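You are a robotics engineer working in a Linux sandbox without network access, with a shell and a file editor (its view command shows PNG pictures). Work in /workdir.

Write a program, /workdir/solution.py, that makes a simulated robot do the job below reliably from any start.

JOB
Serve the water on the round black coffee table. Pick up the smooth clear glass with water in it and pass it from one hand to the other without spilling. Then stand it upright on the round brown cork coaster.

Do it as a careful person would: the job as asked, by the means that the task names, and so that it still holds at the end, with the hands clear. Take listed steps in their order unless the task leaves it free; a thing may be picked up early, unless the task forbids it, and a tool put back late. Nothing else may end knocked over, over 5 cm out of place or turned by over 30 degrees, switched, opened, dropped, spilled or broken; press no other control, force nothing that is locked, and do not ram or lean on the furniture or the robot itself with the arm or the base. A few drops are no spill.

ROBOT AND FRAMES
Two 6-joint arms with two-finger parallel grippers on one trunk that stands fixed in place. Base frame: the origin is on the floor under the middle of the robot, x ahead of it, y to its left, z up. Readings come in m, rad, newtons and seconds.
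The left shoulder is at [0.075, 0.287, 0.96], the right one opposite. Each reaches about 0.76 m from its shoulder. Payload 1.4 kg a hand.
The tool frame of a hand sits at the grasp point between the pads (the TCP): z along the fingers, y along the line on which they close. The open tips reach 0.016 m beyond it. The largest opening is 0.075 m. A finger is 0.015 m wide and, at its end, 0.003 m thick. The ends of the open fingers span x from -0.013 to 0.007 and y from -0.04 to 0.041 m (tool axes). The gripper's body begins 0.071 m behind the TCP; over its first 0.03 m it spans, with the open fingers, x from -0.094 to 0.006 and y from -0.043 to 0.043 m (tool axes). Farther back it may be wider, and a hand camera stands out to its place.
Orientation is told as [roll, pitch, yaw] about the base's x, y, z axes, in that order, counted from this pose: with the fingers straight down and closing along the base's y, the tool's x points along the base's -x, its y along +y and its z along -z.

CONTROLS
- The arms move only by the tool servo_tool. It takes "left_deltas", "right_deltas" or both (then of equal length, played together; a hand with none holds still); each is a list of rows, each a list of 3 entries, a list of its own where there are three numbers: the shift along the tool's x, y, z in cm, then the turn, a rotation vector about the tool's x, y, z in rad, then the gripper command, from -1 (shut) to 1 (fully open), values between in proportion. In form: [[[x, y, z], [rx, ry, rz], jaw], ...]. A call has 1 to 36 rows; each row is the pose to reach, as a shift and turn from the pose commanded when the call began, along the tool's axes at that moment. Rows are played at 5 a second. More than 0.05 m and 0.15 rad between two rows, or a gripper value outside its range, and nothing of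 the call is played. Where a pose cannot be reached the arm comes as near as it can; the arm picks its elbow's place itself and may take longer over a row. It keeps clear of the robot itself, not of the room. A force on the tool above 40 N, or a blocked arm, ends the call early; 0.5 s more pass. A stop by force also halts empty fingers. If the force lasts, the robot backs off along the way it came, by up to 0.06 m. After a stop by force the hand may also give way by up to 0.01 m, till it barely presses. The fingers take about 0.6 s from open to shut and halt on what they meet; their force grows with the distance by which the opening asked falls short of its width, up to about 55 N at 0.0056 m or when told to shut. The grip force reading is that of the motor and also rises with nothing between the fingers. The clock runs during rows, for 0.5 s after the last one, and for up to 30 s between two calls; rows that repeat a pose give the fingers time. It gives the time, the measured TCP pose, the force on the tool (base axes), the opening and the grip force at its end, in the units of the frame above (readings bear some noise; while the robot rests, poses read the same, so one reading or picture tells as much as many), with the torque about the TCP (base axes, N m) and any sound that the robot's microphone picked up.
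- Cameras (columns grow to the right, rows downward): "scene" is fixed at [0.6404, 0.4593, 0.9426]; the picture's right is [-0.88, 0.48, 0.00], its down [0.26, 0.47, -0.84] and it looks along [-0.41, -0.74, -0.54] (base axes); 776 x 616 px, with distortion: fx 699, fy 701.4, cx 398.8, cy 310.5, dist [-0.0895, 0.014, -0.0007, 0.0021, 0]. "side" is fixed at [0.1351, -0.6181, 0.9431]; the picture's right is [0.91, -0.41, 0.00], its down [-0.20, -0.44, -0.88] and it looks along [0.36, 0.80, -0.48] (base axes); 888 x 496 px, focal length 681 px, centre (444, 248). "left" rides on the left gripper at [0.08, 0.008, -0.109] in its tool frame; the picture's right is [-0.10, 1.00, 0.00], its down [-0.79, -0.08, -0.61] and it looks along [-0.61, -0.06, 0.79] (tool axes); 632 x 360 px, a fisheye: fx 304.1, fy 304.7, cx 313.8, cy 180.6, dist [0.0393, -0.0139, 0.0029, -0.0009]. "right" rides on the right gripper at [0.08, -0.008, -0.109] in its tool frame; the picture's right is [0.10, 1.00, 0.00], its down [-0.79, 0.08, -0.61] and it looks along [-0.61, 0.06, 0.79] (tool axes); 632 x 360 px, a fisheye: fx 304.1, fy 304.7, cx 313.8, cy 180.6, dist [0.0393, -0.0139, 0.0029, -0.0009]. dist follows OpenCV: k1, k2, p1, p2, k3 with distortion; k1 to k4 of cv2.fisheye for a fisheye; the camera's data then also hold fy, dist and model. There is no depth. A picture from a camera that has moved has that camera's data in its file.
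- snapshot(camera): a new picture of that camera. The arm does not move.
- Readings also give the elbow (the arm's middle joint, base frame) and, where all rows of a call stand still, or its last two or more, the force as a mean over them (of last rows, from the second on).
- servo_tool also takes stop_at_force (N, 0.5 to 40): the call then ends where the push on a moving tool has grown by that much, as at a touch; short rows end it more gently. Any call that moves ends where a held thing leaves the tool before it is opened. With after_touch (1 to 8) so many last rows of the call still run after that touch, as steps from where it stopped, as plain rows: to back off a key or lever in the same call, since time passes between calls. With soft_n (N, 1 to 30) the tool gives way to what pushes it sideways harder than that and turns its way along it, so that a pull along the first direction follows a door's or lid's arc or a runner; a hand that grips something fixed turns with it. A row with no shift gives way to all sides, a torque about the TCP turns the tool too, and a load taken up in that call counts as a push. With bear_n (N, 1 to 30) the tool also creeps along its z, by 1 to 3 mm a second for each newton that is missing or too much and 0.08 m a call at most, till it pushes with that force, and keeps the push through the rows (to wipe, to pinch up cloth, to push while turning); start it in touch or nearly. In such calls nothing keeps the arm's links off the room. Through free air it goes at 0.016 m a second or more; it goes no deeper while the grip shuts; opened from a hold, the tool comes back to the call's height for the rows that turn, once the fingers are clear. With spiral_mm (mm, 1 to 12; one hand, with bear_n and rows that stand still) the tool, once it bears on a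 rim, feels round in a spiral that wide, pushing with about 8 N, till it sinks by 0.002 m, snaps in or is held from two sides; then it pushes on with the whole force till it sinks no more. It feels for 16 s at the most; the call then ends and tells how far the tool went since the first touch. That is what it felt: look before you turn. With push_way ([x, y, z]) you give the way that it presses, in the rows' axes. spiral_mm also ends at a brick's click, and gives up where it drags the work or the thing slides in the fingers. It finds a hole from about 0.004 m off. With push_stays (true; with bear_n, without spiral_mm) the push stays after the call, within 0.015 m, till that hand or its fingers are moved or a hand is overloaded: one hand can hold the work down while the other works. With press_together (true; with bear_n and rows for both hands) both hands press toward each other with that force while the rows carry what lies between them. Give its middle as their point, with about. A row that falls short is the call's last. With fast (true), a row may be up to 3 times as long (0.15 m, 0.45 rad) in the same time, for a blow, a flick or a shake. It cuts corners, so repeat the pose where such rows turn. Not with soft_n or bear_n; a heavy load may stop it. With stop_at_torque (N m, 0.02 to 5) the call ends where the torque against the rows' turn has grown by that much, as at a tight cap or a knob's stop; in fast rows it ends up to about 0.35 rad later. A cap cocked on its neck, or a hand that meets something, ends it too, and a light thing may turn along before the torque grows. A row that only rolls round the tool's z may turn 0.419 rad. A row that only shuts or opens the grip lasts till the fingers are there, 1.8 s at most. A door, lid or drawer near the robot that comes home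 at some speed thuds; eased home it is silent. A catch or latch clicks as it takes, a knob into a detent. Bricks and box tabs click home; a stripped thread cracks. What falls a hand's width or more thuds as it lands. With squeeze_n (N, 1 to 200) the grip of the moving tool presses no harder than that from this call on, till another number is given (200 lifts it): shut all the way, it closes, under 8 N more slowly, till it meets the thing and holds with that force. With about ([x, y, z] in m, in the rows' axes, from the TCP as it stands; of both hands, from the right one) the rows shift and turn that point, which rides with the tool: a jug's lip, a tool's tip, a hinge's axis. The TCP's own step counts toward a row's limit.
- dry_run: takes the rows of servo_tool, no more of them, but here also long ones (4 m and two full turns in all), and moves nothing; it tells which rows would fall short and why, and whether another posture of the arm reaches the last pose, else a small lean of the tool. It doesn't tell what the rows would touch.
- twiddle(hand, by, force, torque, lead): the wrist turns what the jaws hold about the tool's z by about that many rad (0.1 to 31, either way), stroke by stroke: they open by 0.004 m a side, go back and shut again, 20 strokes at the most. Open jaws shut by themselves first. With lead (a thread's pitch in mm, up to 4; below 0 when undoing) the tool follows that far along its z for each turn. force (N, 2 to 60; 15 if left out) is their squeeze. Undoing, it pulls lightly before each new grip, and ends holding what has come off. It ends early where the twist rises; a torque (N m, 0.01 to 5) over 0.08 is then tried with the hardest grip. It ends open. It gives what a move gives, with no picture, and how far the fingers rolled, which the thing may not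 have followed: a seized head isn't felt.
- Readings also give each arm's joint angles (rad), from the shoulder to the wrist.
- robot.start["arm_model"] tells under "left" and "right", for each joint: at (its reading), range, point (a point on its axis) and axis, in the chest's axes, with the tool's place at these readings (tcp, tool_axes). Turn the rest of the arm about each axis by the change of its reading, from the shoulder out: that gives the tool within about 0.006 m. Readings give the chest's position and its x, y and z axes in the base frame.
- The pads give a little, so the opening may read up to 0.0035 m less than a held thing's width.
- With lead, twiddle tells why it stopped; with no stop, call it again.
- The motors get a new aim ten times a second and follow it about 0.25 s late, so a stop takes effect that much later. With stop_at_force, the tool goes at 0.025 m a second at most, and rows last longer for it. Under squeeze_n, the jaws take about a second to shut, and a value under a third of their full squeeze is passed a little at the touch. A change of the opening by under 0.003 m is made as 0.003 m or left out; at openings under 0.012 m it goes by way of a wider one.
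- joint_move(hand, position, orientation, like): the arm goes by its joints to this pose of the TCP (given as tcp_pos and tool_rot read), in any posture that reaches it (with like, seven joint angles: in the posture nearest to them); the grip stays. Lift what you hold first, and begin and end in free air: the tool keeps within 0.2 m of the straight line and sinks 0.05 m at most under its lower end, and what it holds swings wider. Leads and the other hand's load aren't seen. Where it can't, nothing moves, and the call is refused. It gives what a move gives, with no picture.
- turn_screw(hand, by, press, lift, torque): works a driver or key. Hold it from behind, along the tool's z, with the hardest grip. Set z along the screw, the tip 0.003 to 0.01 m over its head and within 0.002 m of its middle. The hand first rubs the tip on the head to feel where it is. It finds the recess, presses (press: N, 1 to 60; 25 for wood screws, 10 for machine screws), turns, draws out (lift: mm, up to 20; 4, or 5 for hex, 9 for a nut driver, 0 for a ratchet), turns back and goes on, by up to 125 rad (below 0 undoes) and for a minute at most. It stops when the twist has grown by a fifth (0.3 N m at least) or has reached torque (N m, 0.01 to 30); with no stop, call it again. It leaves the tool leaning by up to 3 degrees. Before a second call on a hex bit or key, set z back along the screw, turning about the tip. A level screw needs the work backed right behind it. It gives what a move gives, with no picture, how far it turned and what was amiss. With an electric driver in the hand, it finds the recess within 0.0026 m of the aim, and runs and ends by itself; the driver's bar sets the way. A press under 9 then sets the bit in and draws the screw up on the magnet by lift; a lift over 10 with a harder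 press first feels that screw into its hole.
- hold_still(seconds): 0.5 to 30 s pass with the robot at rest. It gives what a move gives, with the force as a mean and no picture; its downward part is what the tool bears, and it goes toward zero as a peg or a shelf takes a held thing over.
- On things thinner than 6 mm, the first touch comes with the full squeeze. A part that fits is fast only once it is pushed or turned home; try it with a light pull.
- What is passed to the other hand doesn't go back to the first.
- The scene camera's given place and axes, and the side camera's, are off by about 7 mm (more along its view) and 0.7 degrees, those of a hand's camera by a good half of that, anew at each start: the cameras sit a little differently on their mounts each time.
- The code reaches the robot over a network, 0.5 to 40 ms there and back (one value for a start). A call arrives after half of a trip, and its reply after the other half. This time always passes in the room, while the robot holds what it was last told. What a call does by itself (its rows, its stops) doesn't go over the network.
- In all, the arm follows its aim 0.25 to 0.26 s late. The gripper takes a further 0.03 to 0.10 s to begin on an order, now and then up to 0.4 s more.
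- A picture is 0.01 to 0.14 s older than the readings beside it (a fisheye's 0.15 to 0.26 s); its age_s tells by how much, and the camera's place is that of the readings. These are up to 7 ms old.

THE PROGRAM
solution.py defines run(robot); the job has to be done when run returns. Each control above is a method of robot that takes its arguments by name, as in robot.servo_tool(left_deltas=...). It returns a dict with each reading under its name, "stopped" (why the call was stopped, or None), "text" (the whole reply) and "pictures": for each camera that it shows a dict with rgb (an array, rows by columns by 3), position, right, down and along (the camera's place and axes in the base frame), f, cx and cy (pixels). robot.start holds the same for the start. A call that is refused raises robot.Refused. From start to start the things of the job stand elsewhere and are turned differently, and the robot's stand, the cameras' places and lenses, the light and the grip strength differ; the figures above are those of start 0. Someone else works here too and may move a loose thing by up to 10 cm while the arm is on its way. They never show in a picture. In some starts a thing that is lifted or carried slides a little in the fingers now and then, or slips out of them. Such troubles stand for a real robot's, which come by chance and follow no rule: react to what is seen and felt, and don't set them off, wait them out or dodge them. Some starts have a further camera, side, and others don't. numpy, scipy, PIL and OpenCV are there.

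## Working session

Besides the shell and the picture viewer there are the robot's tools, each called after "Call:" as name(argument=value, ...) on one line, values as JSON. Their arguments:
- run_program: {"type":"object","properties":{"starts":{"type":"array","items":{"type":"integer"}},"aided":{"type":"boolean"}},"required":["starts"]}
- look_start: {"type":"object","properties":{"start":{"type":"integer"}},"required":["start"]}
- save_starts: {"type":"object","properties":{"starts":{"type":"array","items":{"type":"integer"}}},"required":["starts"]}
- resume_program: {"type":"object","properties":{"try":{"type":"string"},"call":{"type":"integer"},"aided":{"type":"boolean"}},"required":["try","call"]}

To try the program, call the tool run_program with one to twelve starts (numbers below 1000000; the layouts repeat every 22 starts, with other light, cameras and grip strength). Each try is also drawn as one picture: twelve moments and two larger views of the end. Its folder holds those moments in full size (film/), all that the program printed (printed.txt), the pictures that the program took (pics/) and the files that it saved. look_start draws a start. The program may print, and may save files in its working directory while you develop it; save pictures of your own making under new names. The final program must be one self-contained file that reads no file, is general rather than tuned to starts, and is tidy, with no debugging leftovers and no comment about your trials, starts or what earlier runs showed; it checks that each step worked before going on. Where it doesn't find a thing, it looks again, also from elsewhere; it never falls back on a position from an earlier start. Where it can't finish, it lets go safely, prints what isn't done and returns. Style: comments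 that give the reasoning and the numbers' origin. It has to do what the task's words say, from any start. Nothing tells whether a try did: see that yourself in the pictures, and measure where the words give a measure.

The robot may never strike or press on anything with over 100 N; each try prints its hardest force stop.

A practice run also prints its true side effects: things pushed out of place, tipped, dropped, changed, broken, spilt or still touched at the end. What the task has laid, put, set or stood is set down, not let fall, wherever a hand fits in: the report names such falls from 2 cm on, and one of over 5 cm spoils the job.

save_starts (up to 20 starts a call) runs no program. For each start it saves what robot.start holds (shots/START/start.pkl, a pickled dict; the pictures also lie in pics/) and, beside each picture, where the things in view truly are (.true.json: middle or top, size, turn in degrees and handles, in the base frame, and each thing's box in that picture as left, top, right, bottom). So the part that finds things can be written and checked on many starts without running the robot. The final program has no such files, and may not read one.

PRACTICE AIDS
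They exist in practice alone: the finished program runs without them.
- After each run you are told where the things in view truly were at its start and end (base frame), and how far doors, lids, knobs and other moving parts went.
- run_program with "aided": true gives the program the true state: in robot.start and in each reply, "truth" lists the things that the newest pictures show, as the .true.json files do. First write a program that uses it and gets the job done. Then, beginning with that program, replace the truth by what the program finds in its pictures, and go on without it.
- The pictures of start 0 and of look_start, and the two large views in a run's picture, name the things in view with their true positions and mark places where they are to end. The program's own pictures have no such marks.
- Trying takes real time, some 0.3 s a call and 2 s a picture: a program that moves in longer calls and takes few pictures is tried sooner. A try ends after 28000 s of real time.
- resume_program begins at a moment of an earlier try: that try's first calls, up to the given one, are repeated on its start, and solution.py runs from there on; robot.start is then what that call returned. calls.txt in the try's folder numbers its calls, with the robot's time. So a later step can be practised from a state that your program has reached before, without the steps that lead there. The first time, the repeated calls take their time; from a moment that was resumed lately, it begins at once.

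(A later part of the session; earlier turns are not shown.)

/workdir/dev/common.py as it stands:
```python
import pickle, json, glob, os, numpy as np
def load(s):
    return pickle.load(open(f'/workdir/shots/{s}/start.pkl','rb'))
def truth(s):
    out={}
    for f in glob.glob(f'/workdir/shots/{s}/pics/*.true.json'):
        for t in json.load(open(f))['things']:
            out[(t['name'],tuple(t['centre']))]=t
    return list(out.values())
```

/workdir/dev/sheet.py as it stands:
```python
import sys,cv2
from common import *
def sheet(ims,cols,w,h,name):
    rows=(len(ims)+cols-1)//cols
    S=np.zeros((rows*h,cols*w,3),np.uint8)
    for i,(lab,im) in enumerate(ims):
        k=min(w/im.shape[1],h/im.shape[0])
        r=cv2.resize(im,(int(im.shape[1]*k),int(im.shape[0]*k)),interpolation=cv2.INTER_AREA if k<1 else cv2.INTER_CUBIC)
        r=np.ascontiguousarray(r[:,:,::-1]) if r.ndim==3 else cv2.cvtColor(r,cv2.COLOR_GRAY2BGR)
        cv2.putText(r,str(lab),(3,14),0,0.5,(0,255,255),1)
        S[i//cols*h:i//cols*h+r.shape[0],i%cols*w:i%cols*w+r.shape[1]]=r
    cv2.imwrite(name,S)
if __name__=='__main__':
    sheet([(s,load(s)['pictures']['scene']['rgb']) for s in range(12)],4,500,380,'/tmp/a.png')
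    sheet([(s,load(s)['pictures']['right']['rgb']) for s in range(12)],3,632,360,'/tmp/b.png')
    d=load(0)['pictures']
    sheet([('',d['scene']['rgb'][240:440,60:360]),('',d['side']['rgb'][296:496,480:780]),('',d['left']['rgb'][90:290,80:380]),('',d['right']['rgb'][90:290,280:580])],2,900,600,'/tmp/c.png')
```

View /tmp/a.png

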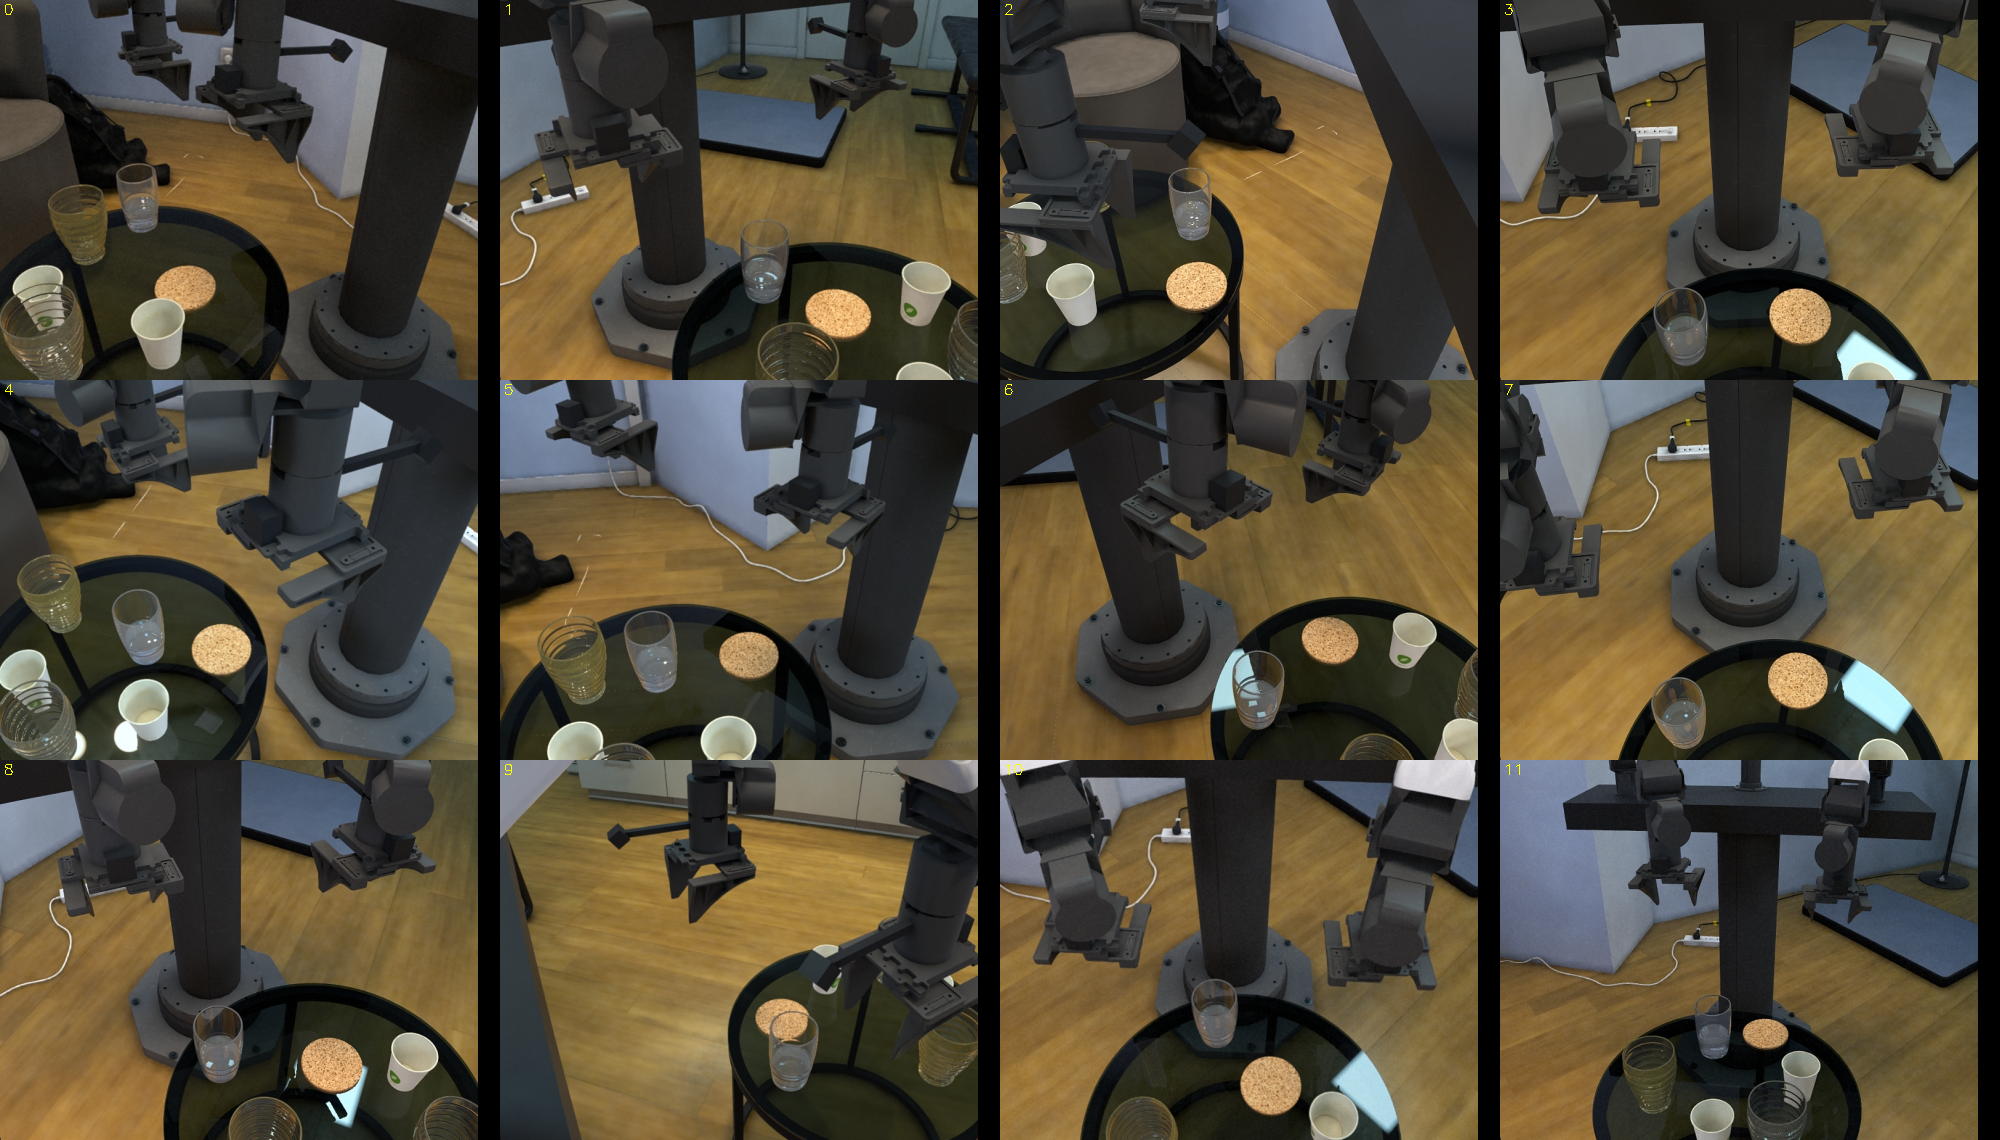

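View /tmp/b.png

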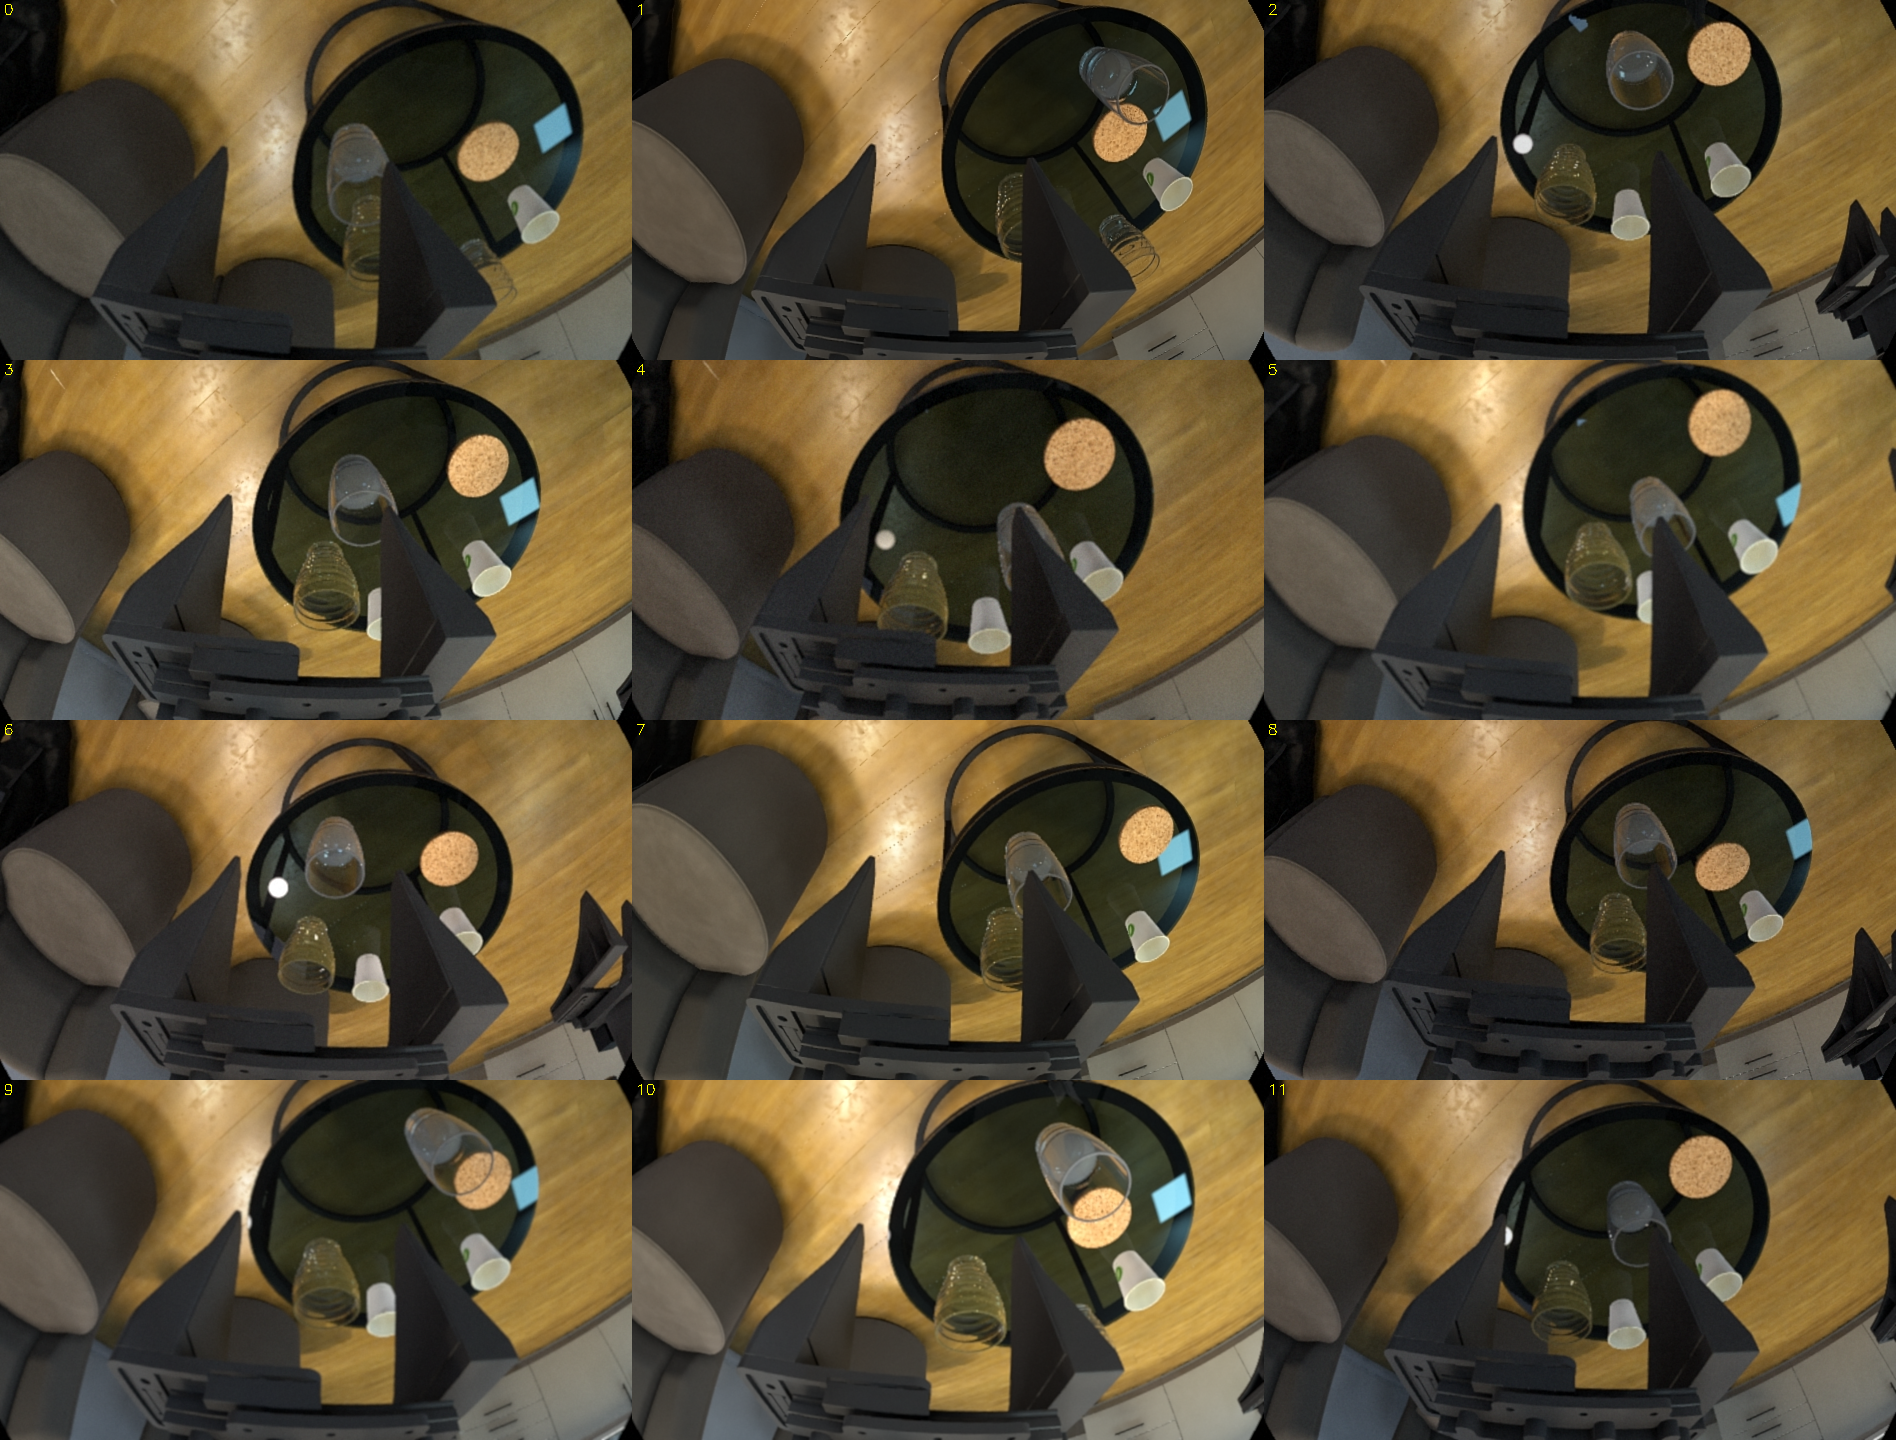

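View /tmp/c.png

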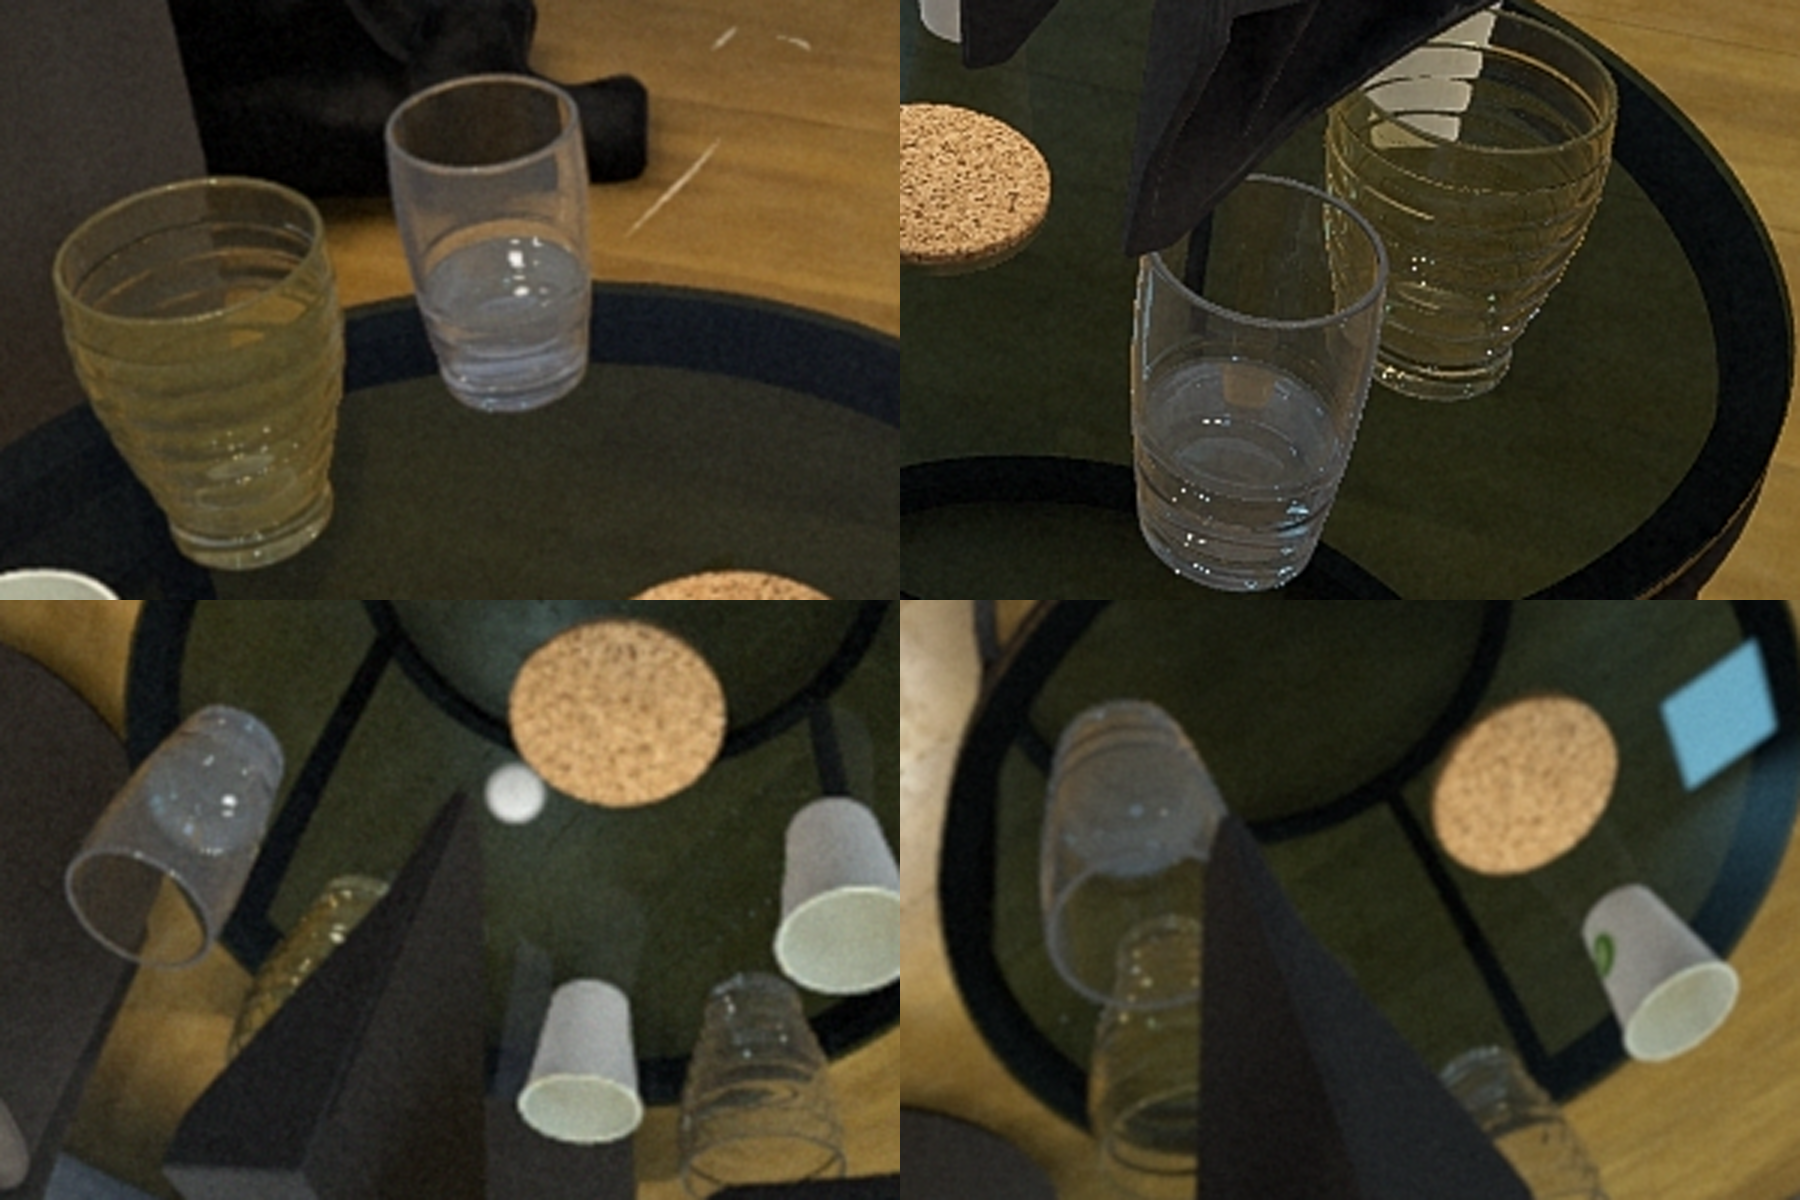

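```bash
cd /workdir/dev; cat >> common.py <<'EOF'
import cv2
def project(p,P):
    R=np.array([p['right'],p['down'],p['along']]);q=(np.asarray(P,float)-p['position'])@R.T
    fy=p.get('fy',p['f']);k=p.get('dist');m=p.get('model')
    if m=='fisheye':
        r=np.hypot(q[...,0],q[...,1])+1e-12;t=np.arctan2(r,q[...,2]);td=t*(1+k[0]*t**2+k[1]*t**4+k[2]*t**6+k[3]*t**8)
        x,y=q[...,0]*td/r,q[...,1]*td/r
    else:
        x,y=q[...,0]/q[...,2],q[...,1]/q[...,2]
        if k is not None:
            r2=x*x+y*y;g=1+k[0]*r2+k[1]*r2**2+k[4]*r2**3
            x,y=x*g+2*k[2]*x*y+k[3]*(r2+2*x*x),y*g+k[2]*(r2+2*y*y)+2*k[3]*x*y
    return np.stack([p['f']*x+p['cx'],fy*y+p['cy']],-1)
def thing(s,name):
    return [t for t in truth(s) if name in t['name']][0]
EOF
python3 -c "
from sheet import *
ims=[]
for s in range(40):
  d=load(s);g=np.array(thing(s,'clear')['centre']);g[2]=0.425
  print(s,[(c,p['rgb'].shape[:2],p['f'],p.get('model')) for c,p in d['pictures'].items()]) if s<12 else 0
  for c in ('scene','side'):
    p=d['pictures'][c];v=g-p['position'];el=np.degrees(np.arcsin(-v[2]/np.linalg.norm(v)))
    u=np.cross(v,[0,0,1]);u/=np.linalg.norm(u)
    a,h=np.meshgrid(np.arange(-.06,.06,.0003),np.arange(.17,-.04,-.0003))
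    uv=project(p,g+a[...,None]*u+h[...,None]*np.array([0,0,1])).astype(np.float32)
    im=cv2.remap(p['rgb'],uv[...,0],uv[...,1],cv2.INTER_CUBIC)
    ims.append((el,f'{s}{c} {el:.0f}',np.clip(im*1.6,0,255).astype(np.uint8)))
ims.sort(key=lambda x:x[0])
sheet([i[1:] for i in ims[:10]],5,400,700,'/tmp/a.png')
"
```

```text
0 [('scene', (616, 776), 699.0, 'radial'), ('right', (360, 632), 304.1, 'fisheye'), ('left', (360, 632), 304.1, 'fisheye'), ('side', (496, 888), 681.4, None)]
1 [('scene', (616, 776), 769.6, 'radial'), ('right', (360, 632), 304.1, 'fisheye'), ('left', (360, 632), 304.1, 'fisheye'), ('side', (496, 888), 681.4, None)]
2 [('scene', (616, 776), 769.6, 'radial'), ('right', (360, 632), 304.1, 'fisheye'), ('left', (360, 632), 304.1, 'fisheye'), ('side', (496, 888), 681.4, None)]
3 [('scene', (616, 776), 769.6, 'radial'), ('right', (360, 632), 304.1, 'fisheye'), ('left', (360, 632), 304.1, 'fisheye'), ('side', (496, 888), 681.4, None)]
4 [('scene', (616, 776), 769.6, 'radial'), ('right', (360, 632), 304.1, 'fisheye'), ('left', (360, 632), 304.1, 'fisheye'), ('side', (496, 888), 679.3, None)]
5 [('scene', (616, 776), 769.6, 'radial'), ('right', (360, 632), 304.1, 'fisheye'), ('left', (360, 632), 304.1, 'fisheye'), ('side', (496, 888), 681.4, None)]
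6 [('scene', (616, 776), 751.9, 'radial'), ('right', (360, 632), 304.1, 'fisheye'), ('left', (360, 632), 304.1, 'fisheye'), ('side', (496, 888), 681.4, None)]
7 [('scene', (616, 776), 769.6, 'radial'), ('right', (360, 632), 304.1, 'fisheye'), ('left', (360, 632), 304.1, 'fisheye'), ('side', (496, 888), 681.4, None)]
8 [('scene', (616, 776), 769.6, 'radial'), ('right', (360, 632), 304.1, 'fisheye'), ('left', (360, 632), 304.1, 'fisheye'), ('side', (496, 888), 681.4, None)]
9 [('scene', (616, 776), 769.6, 'radial'), ('right', (360, 632), 304.1, 'fisheye'), ('left', (360, 632), 304.1, 'fisheye'), ('side', (496, 888), 681.4, None)]
10 [('scene', (616, 776), 756.7, 'radial'), ('right', (360, 632), 304.1, 'fisheye'), ('left', (360, 632), 304.1, 'fisheye'), ('side', (496, 888), 681.4, None)]
11 [('scene', (616, 776), 769.6, 'radial'), ('right', (360, 632), 304.1, 'fisheye'), ('left', (360, 632), 304.1, 'fisheye'), ('side', (496, 888), 681.4, None)]
```

View /tmp/a.png

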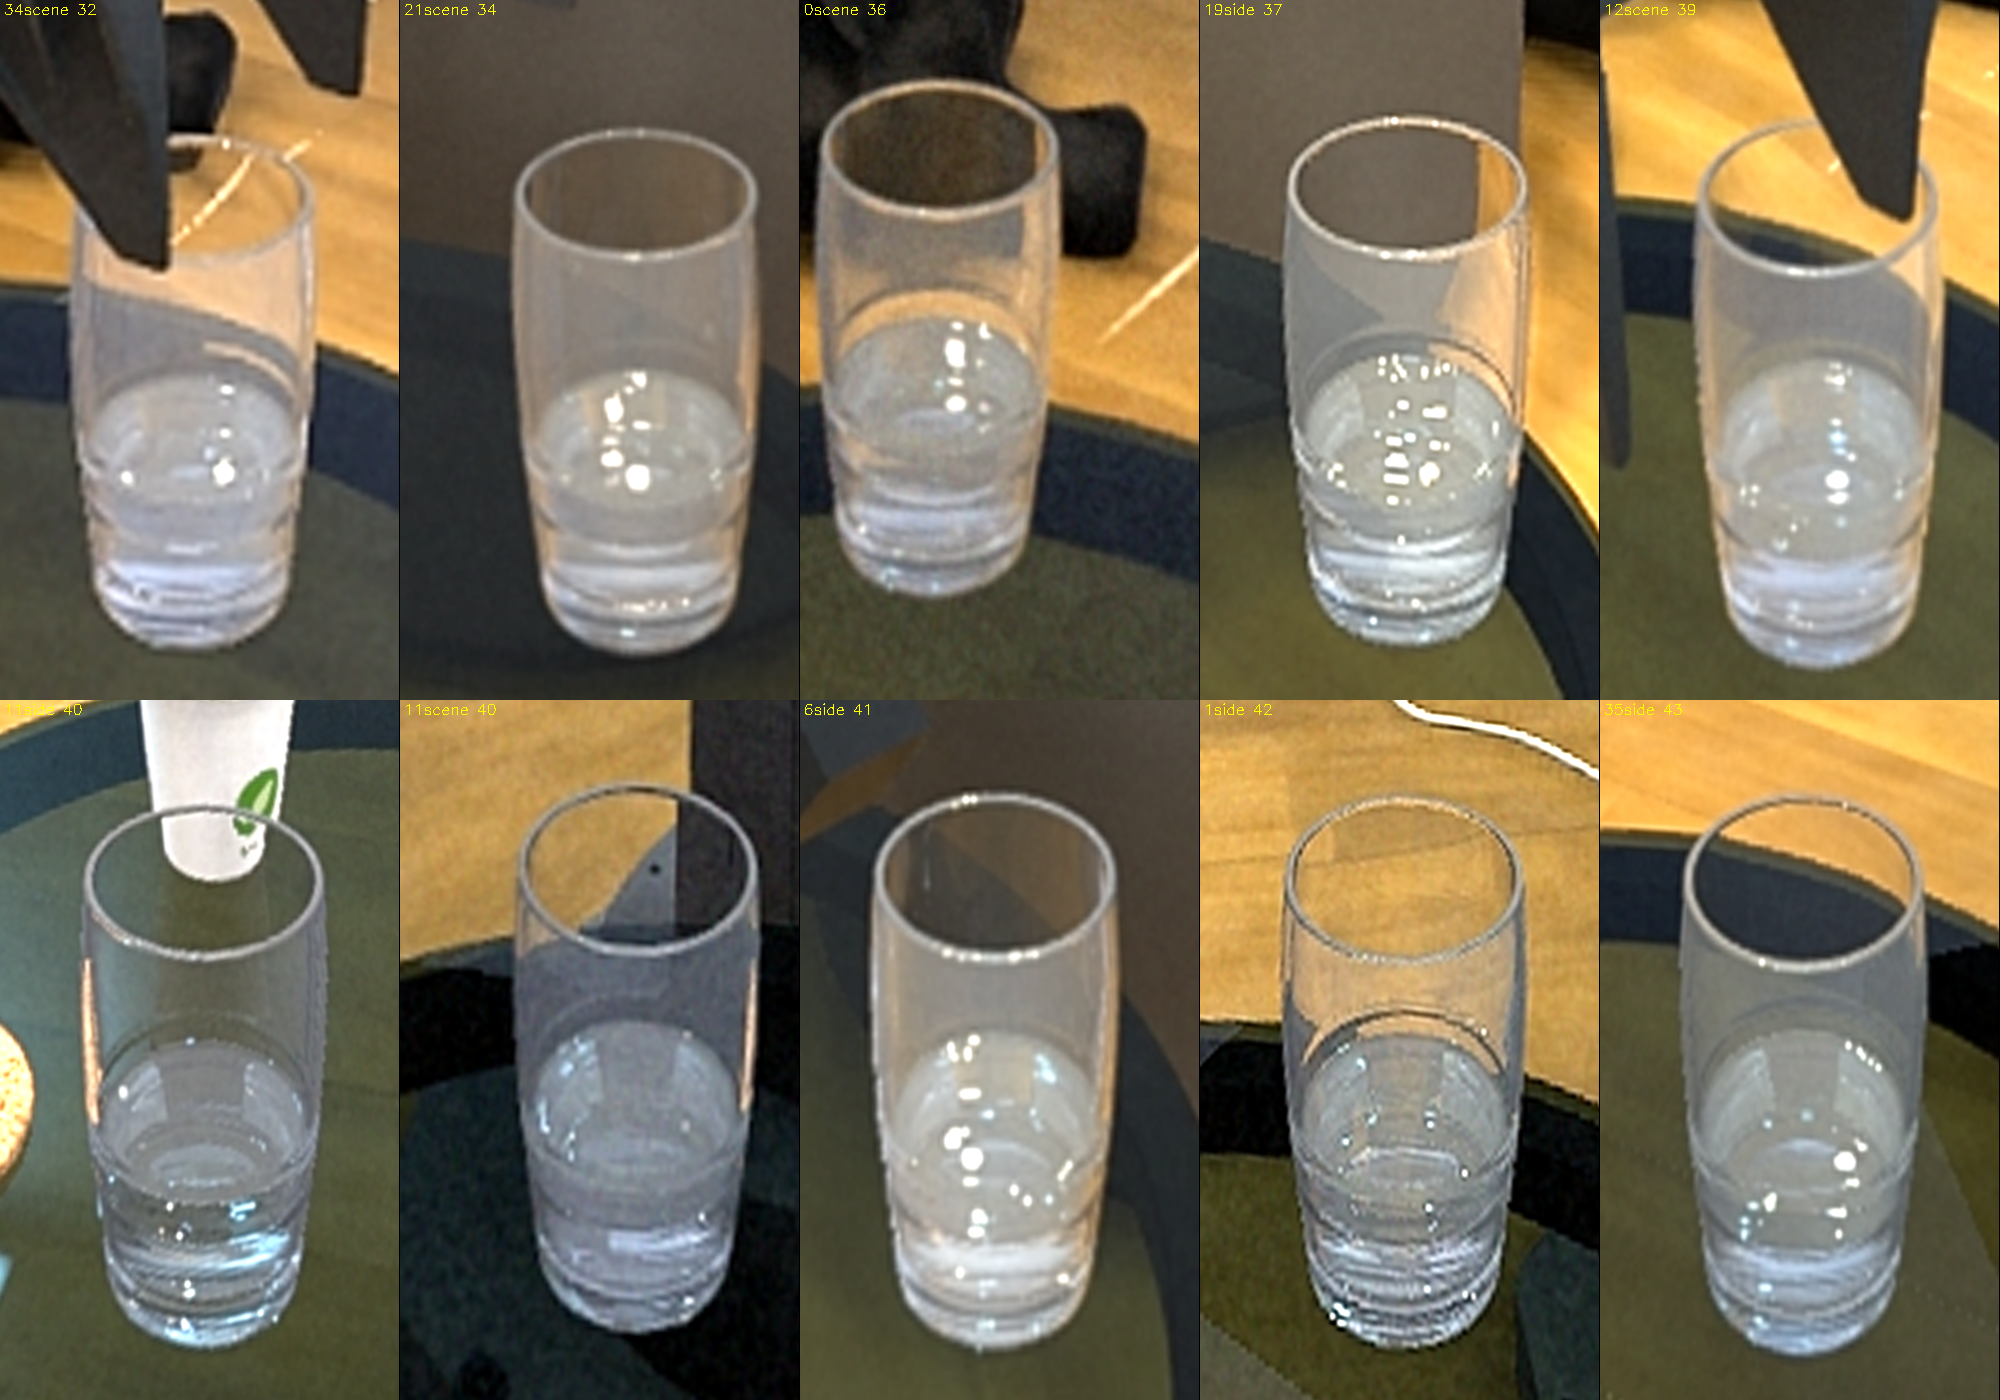

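```bash
cd /workdir/dev; cat > kin.py <<'EOF'
import numpy as np
from scipy.spatial.transform import Rotation as Rot
DOWN=np.diag([-1.,1.,-1.])
def rv(v): return Rot.from_rotvec(v).as_matrix()
def rpy(r): return Rot.from_euler('xyz',r).as_matrix()@DOWN
def tool(head,lean,roll=0): return rv([0,0,head])@rv([roll,0,0])@rv([0,-lean,0])@DOWN
class Kin:
    def __init__(s,start,side):
        m=start['arm_model'][side];k=[0,1,3,4,5,6]
        s.at=np.array(m['at'])[k];s.ax=np.array(m['axis'])[k];s.ax/=np.linalg.norm(s.ax,axis=1)[:,None]
        c=np.array(start['chest position'])
        s.pt=np.array(m['point'])[k]+c;s.rng=np.array(m['range'])[k]
        s.tcp=np.array(m['tcp'])+c;s.R0=rpy(start[side+'_tool_rot'])
    def fk(s,q):
        R=np.eye(3);t=np.zeros(3);A=[];P=[]
        for i in range(6):
            A.append(R@s.ax[i]);P.append(R@s.pt[i]+t)
            Q=rv(s.ax[i]*(q[i]-s.at[i]));t=t+R@(s.pt[i]-Q@s.pt[i]);R=R@Q
        return R@s.tcp+t,R@s.R0,np.array(A),np.array(P)
    def ik(s,p,R,q=None):
        q=np.array(s.at if q is None else q)
        for it in range(40):
            t,Q,A,P=s.fk(q);e=np.r_[p-t,0.2*Rot.from_matrix(R@Q.T).as_rotvec()]
            if np.linalg.norm(e)<2e-4:break
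            J=np.r_[np.cross(A,t-P).T,0.2*A.T]
            d=np.linalg.solve(J.T@J+1e-4*np.eye(6),J.T@e);d*=min(1,.4/np.abs(d).max())
            q=np.clip(q+d,s.rng[:,0],s.rng[:,1])
        return q,np.linalg.norm(e)
EOF
python3 -c "
from common import *;from kin import *
np.set_printoptions(precision=4,suppress=True,linewidth=150)
d=load(0)
for side in ('right','left'):
    K=Kin(d,side)
    t,R,A,P=K.fk([0,0,0,0,np.pi/2,0]);print(t,R,A,P,sep='\n')
    for s in (1,2,3):
        e=load(s);t,R,A,P=K.fk(np.array(e[side+'_joint angles'])[[0,1,3,4,5,6]]);print(t-e[side+'_tcp_pos'])
KR,KL=Kin(d,'right'),Kin(d,'left')
for s in range(22):
  out=''
  for K,n in ((KR,'clear'),(KL,'coaster')):
    g=np.array(thing(s,n)['centre']);g[2]=.533
    az=np.arctan2(*(g-K.pt[0])[[1,0]]);out+=' | %.2f '%np.hypot(*(g-K.pt[0])[:2])
    for th in range(-30,80,10):
        q,e=K.ik(g,tool(az,np.radians(th)));m=np.minimum(q-K.rng[:,0],K.rng[:,1]-q).min()
        out+='%4d'%th if e<1e-3 and m>.05 else '   .'
  print('%2d'%s,out)
"
```

```text
[ 0.0641 -0.3     1.7093]
[[ 1.     -0.0012 -0.0013]
 [ 0.0012  1.      0.0003]
 [ 0.0013 -0.0003  1.    ]]
[[ 0.      0.      1.    ]
 [ 0.0001  1.      0.    ]
 [ 0.0001  1.      0.    ]
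 [ 0.0001  1.      0.    ]
 [ 1.     -0.0001 -0.    ]
 [-0.0001  0.      1.    ]]
[[ 0.0601 -0.3001  0.9191]
 [ 0.0801 -0.3001  0.96  ]
 [ 0.0801 -0.3001  1.224 ]
 [ 0.0202 -0.3001  1.469 ]
 [-0.0194 -0.3001  1.543 ]
 [ 0.0202 -0.3001  1.5783]]
[0.0004 0.0004 0.0001]
[0.0006 0.0001 0.0001]
[-0.0002 -0.0002 -0.0002]
[0.0641 0.2998 1.7092]
[[ 1.      0.0002 -0.0008]
 [-0.0002  1.      0.0002]
 [ 0.0008 -0.0002  1.    ]]
[[ 0.      0.     -1.    ]
 [-0.      1.      0.    ]
 [-0.      1.      0.    ]
 [-0.      1.      0.    ]
 [-1.     -0.      0.0001]
 [-0.0001 -0.     -1.    ]]
[[ 0.0601  0.2999  0.9191]
 [ 0.0802  0.2999  0.96  ]
 [ 0.0801  0.2999  1.2239]
 [ 0.0201  0.2998  1.4689]
 [-0.0194  0.2999  1.5429]
 [ 0.0202  0.2999  1.5782]]
[ 0.0004 -0.0002 -0.0001]
[-0.0002  0.0002  0.0001]
[ 0.0001 -0.0001  0.0002]
 0  | 0.42    .   .   .   0  10  20  30  40  50  60   . | 0.52    .   .   .   .   .  20  30  40  50  60  70
 1  | 0.49    .   .   .   .  10  20  30  40  50  60  70 | 0.56    .   .   .   .   .   .  30  40  50  60  70
 2  | 0.38    .   . -10   0  10  20  30  40  50   .   . | 0.42    .   .   .   0  10  20  30  40  50   .   .
 3  | 0.46    .   .   .   .  10  20  30  40  50  60   . | 0.45    .   .   .   0  10  20  30  40  50  60   .
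 4  | 0.50    .   .   .   .   .  20  30  40  50  60  70 | 0.48    .   .   .   .  10  20  30  40  50  60   .
 5  | 0.49    .   .   .   .  10  20  30  40  50  60  70 | 0.50    .   .   .   .  10  20  30  40  50  60  70
 6  | 0.41    .   . -10   0  10  20  30  40  50   .   . | 0.53    .   .   .   .   .  20  30  40  50  60  70
 7  | 0.52    .   .   .   .   .  20  30  40  50  60  70 | 0.51    .   .   .   .   .  20  30  40  50  60  70
 8  | 0.42    .   .   .   0  10  20  30  40  50  60   . | 0.51    .   .   .   .   .  20  30  40  50  60  70
 9  | 0.46    .   .   .   .  10  20  30  40  50  60   . | 0.54    .   .   .   .   .  20  30  40  50  60  70
10  | 0.43    .   .   .   0  10  20  30  40  50  60   . | 0.46    .   .   .   .  10  20  30  40  50  60   .
11  | 0.51    .   .   .   .   .  20  30  40  50  60  70 | 0.44    .   .   .   0  10  20  30  40  50  60   .
12  | 0.56    .   .   .   .   .   .  30  40  50  60  70 | 0.48    .   .   .   .  10  20  30  40  50  60   .
13  | 0.54    .   .   .   .   .  20  30  40  50  60  70 | 0.31  -30 -20 -10   0  10  20  30  40   .   .   .
14  | 0.59    .   .   .   .   .   .   .  40  50  60  70 | 0.44    .   .   .   0  10  20  30  40  50  60   .
15  | 0.44    .   .   .   0  10  20  30  40  50  60   . | 0.45    .   .   .   0  10  20  30  40  50  60   .
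16  | 0.59    .   .   .   .   .   .   .  40  50  60  70 | 0.50    .   .   .   .  10  20  30  40  50  60  70
17  | 0.41    .   . -10   0  10  20  30  40  50   .   . | 0.52    .   .   .   .   .  20  30  40  50  60  70
18  | 0.31  -30 -20 -10   0  10  20  30  40   .   .   . | 0.46    .   .   .   .  10  20  30  40  50  60   .
19  | 0.56    .   .   .   .   .   .  30  40  50  60  70 | 0.53    .   .   .   .   .  20  30  40  50  60  70
20  | 0.52    .   .   .   .   .  20  30  40  50  60  70 | 0.54    .   .   .   .   .  20  30  40  50  60  70
21  | 0.45    .   .   .   0  10  20  30  40  50  60   . | 0.47    .   .   .   .  10  20  30  40  50  60   .
```

```bash
cd /workdir/dev; cat > explib.py <<'EOF'
import pickle
np.set_printoptions(precision=4,suppress=True,linewidth=170)
class X:
    def __init__(s,robot):
        s.r=robot;s.last=robot.start;s.log=[('start',robot.start)]
        s.K={h:Kin(robot.start,h) for h in ('left','right')}
        s.cmd={h:s.pose(h) for h in s.K};s.jaw={h:1. for h in s.K}
    def pose(s,h): return np.array(s.last[h+'_tcp_pos']),rpy(s.last[h+'_tool_rot'])
    def rows(s,goals,v=.03,w=.12,hold=0):
        D={}
        for h,(p,R) in goals.items():
            p0,R0=s.cmd[h];D[h]=(R0.T@(np.array(p)-p0),Rot.from_matrix(R0.T@R).as_rotvec())
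        n=int(max(max(np.linalg.norm(a)/v,np.linalg.norm(b)/w) for a,b in D.values()))+1
        return {h+'_deltas':[[(100*a*min(1,i/n)).tolist(),(b*min(1,i/n)).tolist(),s.jaw[h]] for i in range(1,n+1+hold)] for h,(a,b) in D.items()}
    def go(s,v=.03,w=.12,hold=0,kw={},**goals):
        s.last=s.r.servo_tool(**s.rows(goals,v,w,hold),**kw)
        for h,(p,R) in goals.items():
            s.cmd[h]=(np.array(p,float),R);q,Q=s.pose(h)
            print(h,'t %.1f'%s.last['clock'],'cmd',np.array(p),'err',np.round(1000*(q-p),1),np.round(np.degrees(Rot.from_matrix(Q@R.T).as_rotvec()),1),'F',s.last[h+'_wrist_force'],'w',s.last[h+'_gripper_width'],s.last[h+'_finger_force'],s.last['stopped'],list(s.last['pictures']))
    def snap(s,tag,*cams):
        for c in cams:
            d=s.r.snapshot(camera=c);s.log.append((tag,dict(s.last,**d)))
        return d
    def save(s): pickle.dump(s.log,open('log.pkl','wb'))
rad=np.radians
EOF
cat > e1.py <<'EOF'
def run(robot):
    x=X(robot)
    print(robot.dry_run(left_deltas=[[[0,0,0],[0,0,0],1]]))
    x.go(left=([.45,.12,.68],tool(rad(-90),rad(50))),right=([.52,-.12,.68],tool(rad(90),rad(50))))
    print(x.last['text'])
    d=x.snap('a','scene','side','left','right');print(d['text'],list(d))
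    for th in (40,50,60):
      for dy in (.04,0):
        print(th,dy,robot.dry_run(**x.rows(dict(left=([.45,dy,.68],tool(rad(-90),rad(th))),right=([.52,-dy,.68],tool(rad(90),rad(th))))))['text'])
    x.go(left=([.47,.06,.66],tool(rad(-30),rad(10))),right=([.36,-.3,.70],tool(rad(-25),rad(0))))
    x.snap('b','scene','side','left','right')
    x.jaw=dict(left=-1,right=-1)
    x.go(left=x.cmd['left'],right=x.cmd['right'])
    x.snap('c','scene','side','left','right')
    x.go(left=([.47,.06,.7],tool(rad(50),rad(70))),right=([.36,-.3,.70],tool(rad(-105),rad(70))))
    x.snap('d','scene','side','left','right')
    x.jaw=dict(left=1,right=1)
    x.go(left=x.cmd['left'],right=x.cmd['right'])
    x.snap('e','scene','side')
    x.save()
EOF
cat kin.py explib.py e1.py > ../solution.py
```

```text
(no output)
```

Call:
run_program(starts=[0], aided=true)

```text
start 0: the program ran to its end; ended at 15 s after 30 calls; force stops 0; side effects: none; picture: runs/003_start0/film.png
truly, at the start (base frame, m): used clear glass middle [0.474, -0.224, 0.484], turned -46.0 degrees; coaster middle [0.468, -0.021, 0.428], turned 9.0 degrees; used paper cup middle [0.547, 0.083, 0.464], turned 10.0 degrees; used amber glass middle [0.591, -0.182, 0.486], turned 45.0 degrees; used smoked glass middle [0.681, 0.042, 0.486], turned 45.0 degrees; used paper cup middle [0.678, -0.06, 0.464], turned 165.0 degrees; round coffee table middle [0.546, -0.051, 0.212], turned 45.0 degrees
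truly, at the end (base frame, m): used clear glass middle [0.474, -0.224, 0.484], turned -46.0 degrees; coaster middle [0.468, -0.021, 0.428], turned 9.0 degrees; used paper cup middle [0.547, 0.083, 0.464], turned 10.0 degrees; used smoked glass middle [0.681, 0.042, 0.486], turned 45.0 degrees; used amber glass middle [0.591, -0.182, 0.486], turned 45.0 degrees; used paper cup middle [0.678, -0.06, 0.464], turned 165.0 degrees; round coffee table middle [0.546, -0.051, 0.212], turned 45.0 degrees
name': 'used paper cup', 'centre': [0.678, -0.06, 0.464], 'size': [0.066, 0.065, 0.078], 'yaw': 165.0, 'tilt': 0, 'foot_top_z': [0.425, 0.503]}, {'name': 'round coffee table', 'centre': [0.546, -0.051, 0.212], 'size': [0.505, 0.505, 0.425], 'yaw': 45.0, 'tilt': 0, 'foot_top_z': [0.0, 0.425]}], 'pictures': {}}
left t 3.6 cmd [0.45 0.12 0.68] err [ 1.4 -0.5  2.5] [ 0.1 -0.4  0.3] F [-4.9, -0.4, 4.1] w 0.0751 0.0 None []
right t 3.6 cmd [ 0.52 -0.12  0.68] err [ 2.6 -2.9  4.5] [-0.5 -0.3 -0.3] F [-9.0, -1.1, 4.5] w 0.0751 0.2 None []
clock: 3.6
left_tcp_pos: [0.4514, 0.1195, 0.6825]
left_tool_rot: [0.012, -0.871, -1.574]
left_wrist_force: [-4.9, -0.4, 4.1]
left_moment: [0.09, -0.05, 0.06]
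left_gripper_width: 0.0751
left_finger_force: 0.0
left_joint angles: [0.206, 0.99, 0.0, 1.808, 0.094, 0.728, -1.25]
left_elbow: [0.2949, 0.251, 1.105]
right_tcp_pos: [0.5226, -0.1229, 0.6845]
right_tool_rot: [-0.007, -0.864, 1.571]
right_wrist_force: [-9.0, -1.1, 4.5]
right_moment: [-0.09, -0.04, -0.02]
right_gripper_width: 0.0751
right_finger_force: 0.2
right_joint angles: [0.169, 1.168, 0.0, 1.358, 0.41, 0.724, -1.306]
right_elbow: [0.319, -0.255, 1.064]
left joints allow a turn about the tool's z of: [0.698, -3.491]
right joints allow a turn about the tool's z of: [3.491, -0.698]
chest position: [0.0001, -0.0001, 0.96]
chest axes: [[1.0, 0.0, 0.0], [0.0, 1.0, 0.0], [0.0, 0.0, 1.0]]
taken ['stopped', 'text', 'taken', 'truth', 'pictures']
40 0.04 every row is in reach
40 0 every row is in reach
50 0.04 every row is in reach
50 0 every row is in reach
60 0.04 every row is in reach
60 0 every row is in reach
left t 8.2 cmd [0.47 0.06 0.66] err [2.1 0.5 4.3] [-0.3 -0.3 -0.3] F [-6.2, 4.9, 2.3] w 0.0751 0.1 None []
right t 8.2 cmd [ 0.36 -0.3   0.7 ] err [-1.2  0.9 -3. ] [0.2 0.2 0.6] F [2.8, 0.5, -2.2] w 0.0751 0.0 None []
left t 9.5 cmd [0.47 0.06 0.66] err [ 1.7 -0.2  4.9] [-0.2 -0.4 -0.1] F [-4.1, 2.7, 2.1] w 0.0 41.1 None []
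right t 9.5 cmd [ 0.36 -0.3   0.7 ] err [-1.5  0.9 -2.9] [0.3 0.3 0.3] F [1.5, 0.2, -2.1] w 0.0 42.4 None []
left t 13.0 cmd [0.47 0.06 0.7 ] err [ 0.2 -0.2 -3. ] [-1.9  8.9 -9.6] F [-1.6, 2.7, 2.9] w 0.0 40.5 None []
right t 13.0 cmd [ 0.36 -0.3   0.7 ] err [ 1.7 -0.5  0.9] [15.9  6.6 15.3] F [-0.8, -0.5, 1.7] w 0.0 42.0 None []
left t 14.5 cmd [0.47 0.06 0.7 ] err [ 0.1 -0.4 -2.9] [-1.9  8.9 -9.6] F [-0.6, 2.7, 0.9] w 0.0748 0.0 None []
right t 14.5 cmd [ 0.36 -0.3   0.7 ] err [ 1.6 -0.4  0.5] [15.8  6.9 15.2] F [0.9, -0.2, 0.6] w 0.0751 0.1 None []
```

```bash
cd /workdir/dev; ls ../runs/003_start0 ; head -c 400 ../runs/003_start0/printed.txt; head -5 ../runs/003_start0/calls.txt | cut -c1-200; python3 -c "
from sheet import *
L=pickle.load(open('../runs/003_start0/log.pkl','rb'))
ims=[(t+c,(255*(p['rgb']/255)**.55).astype(np.uint8)) for t,d in L[1:] for c,p in d['pictures'].items() if c in('scene','side')]
sheet(ims[:6],2,888,616,'/tmp/a.png');sheet(ims[6:],2,888,616,'/tmp/b.png')
"
```

```text
calls.txt
film
film.png
log.pkl
pics
printed.txt
solution.py
{'stopped': None, 'text': 'every row is in reach', 'every row is in reach': '', 'truth': [{'name': 'used clear glass', 'centre': [0.474, -0.224, 0.484], 'size': [0.074, 0.072, 0.118], 'yaw': -46.0, 'tilt': 0, 'foot_top_z': [0.425, 0.543]}, {'name': 'coaster', 'centre': [0.468, -0.021, 0.428], 'size': [0.1, 0.1, 0.006], 'yaw': 9.0, 'tilt': 0, 'foot_top_z': [0.425, 0.431]}, {'name': 'used paper cup'1 0.1 s dry_run
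2 3.6 s servo_tool
3 3.7 s snapshot
4 3.7 s snapshot
5 3.8 s snapshot
```

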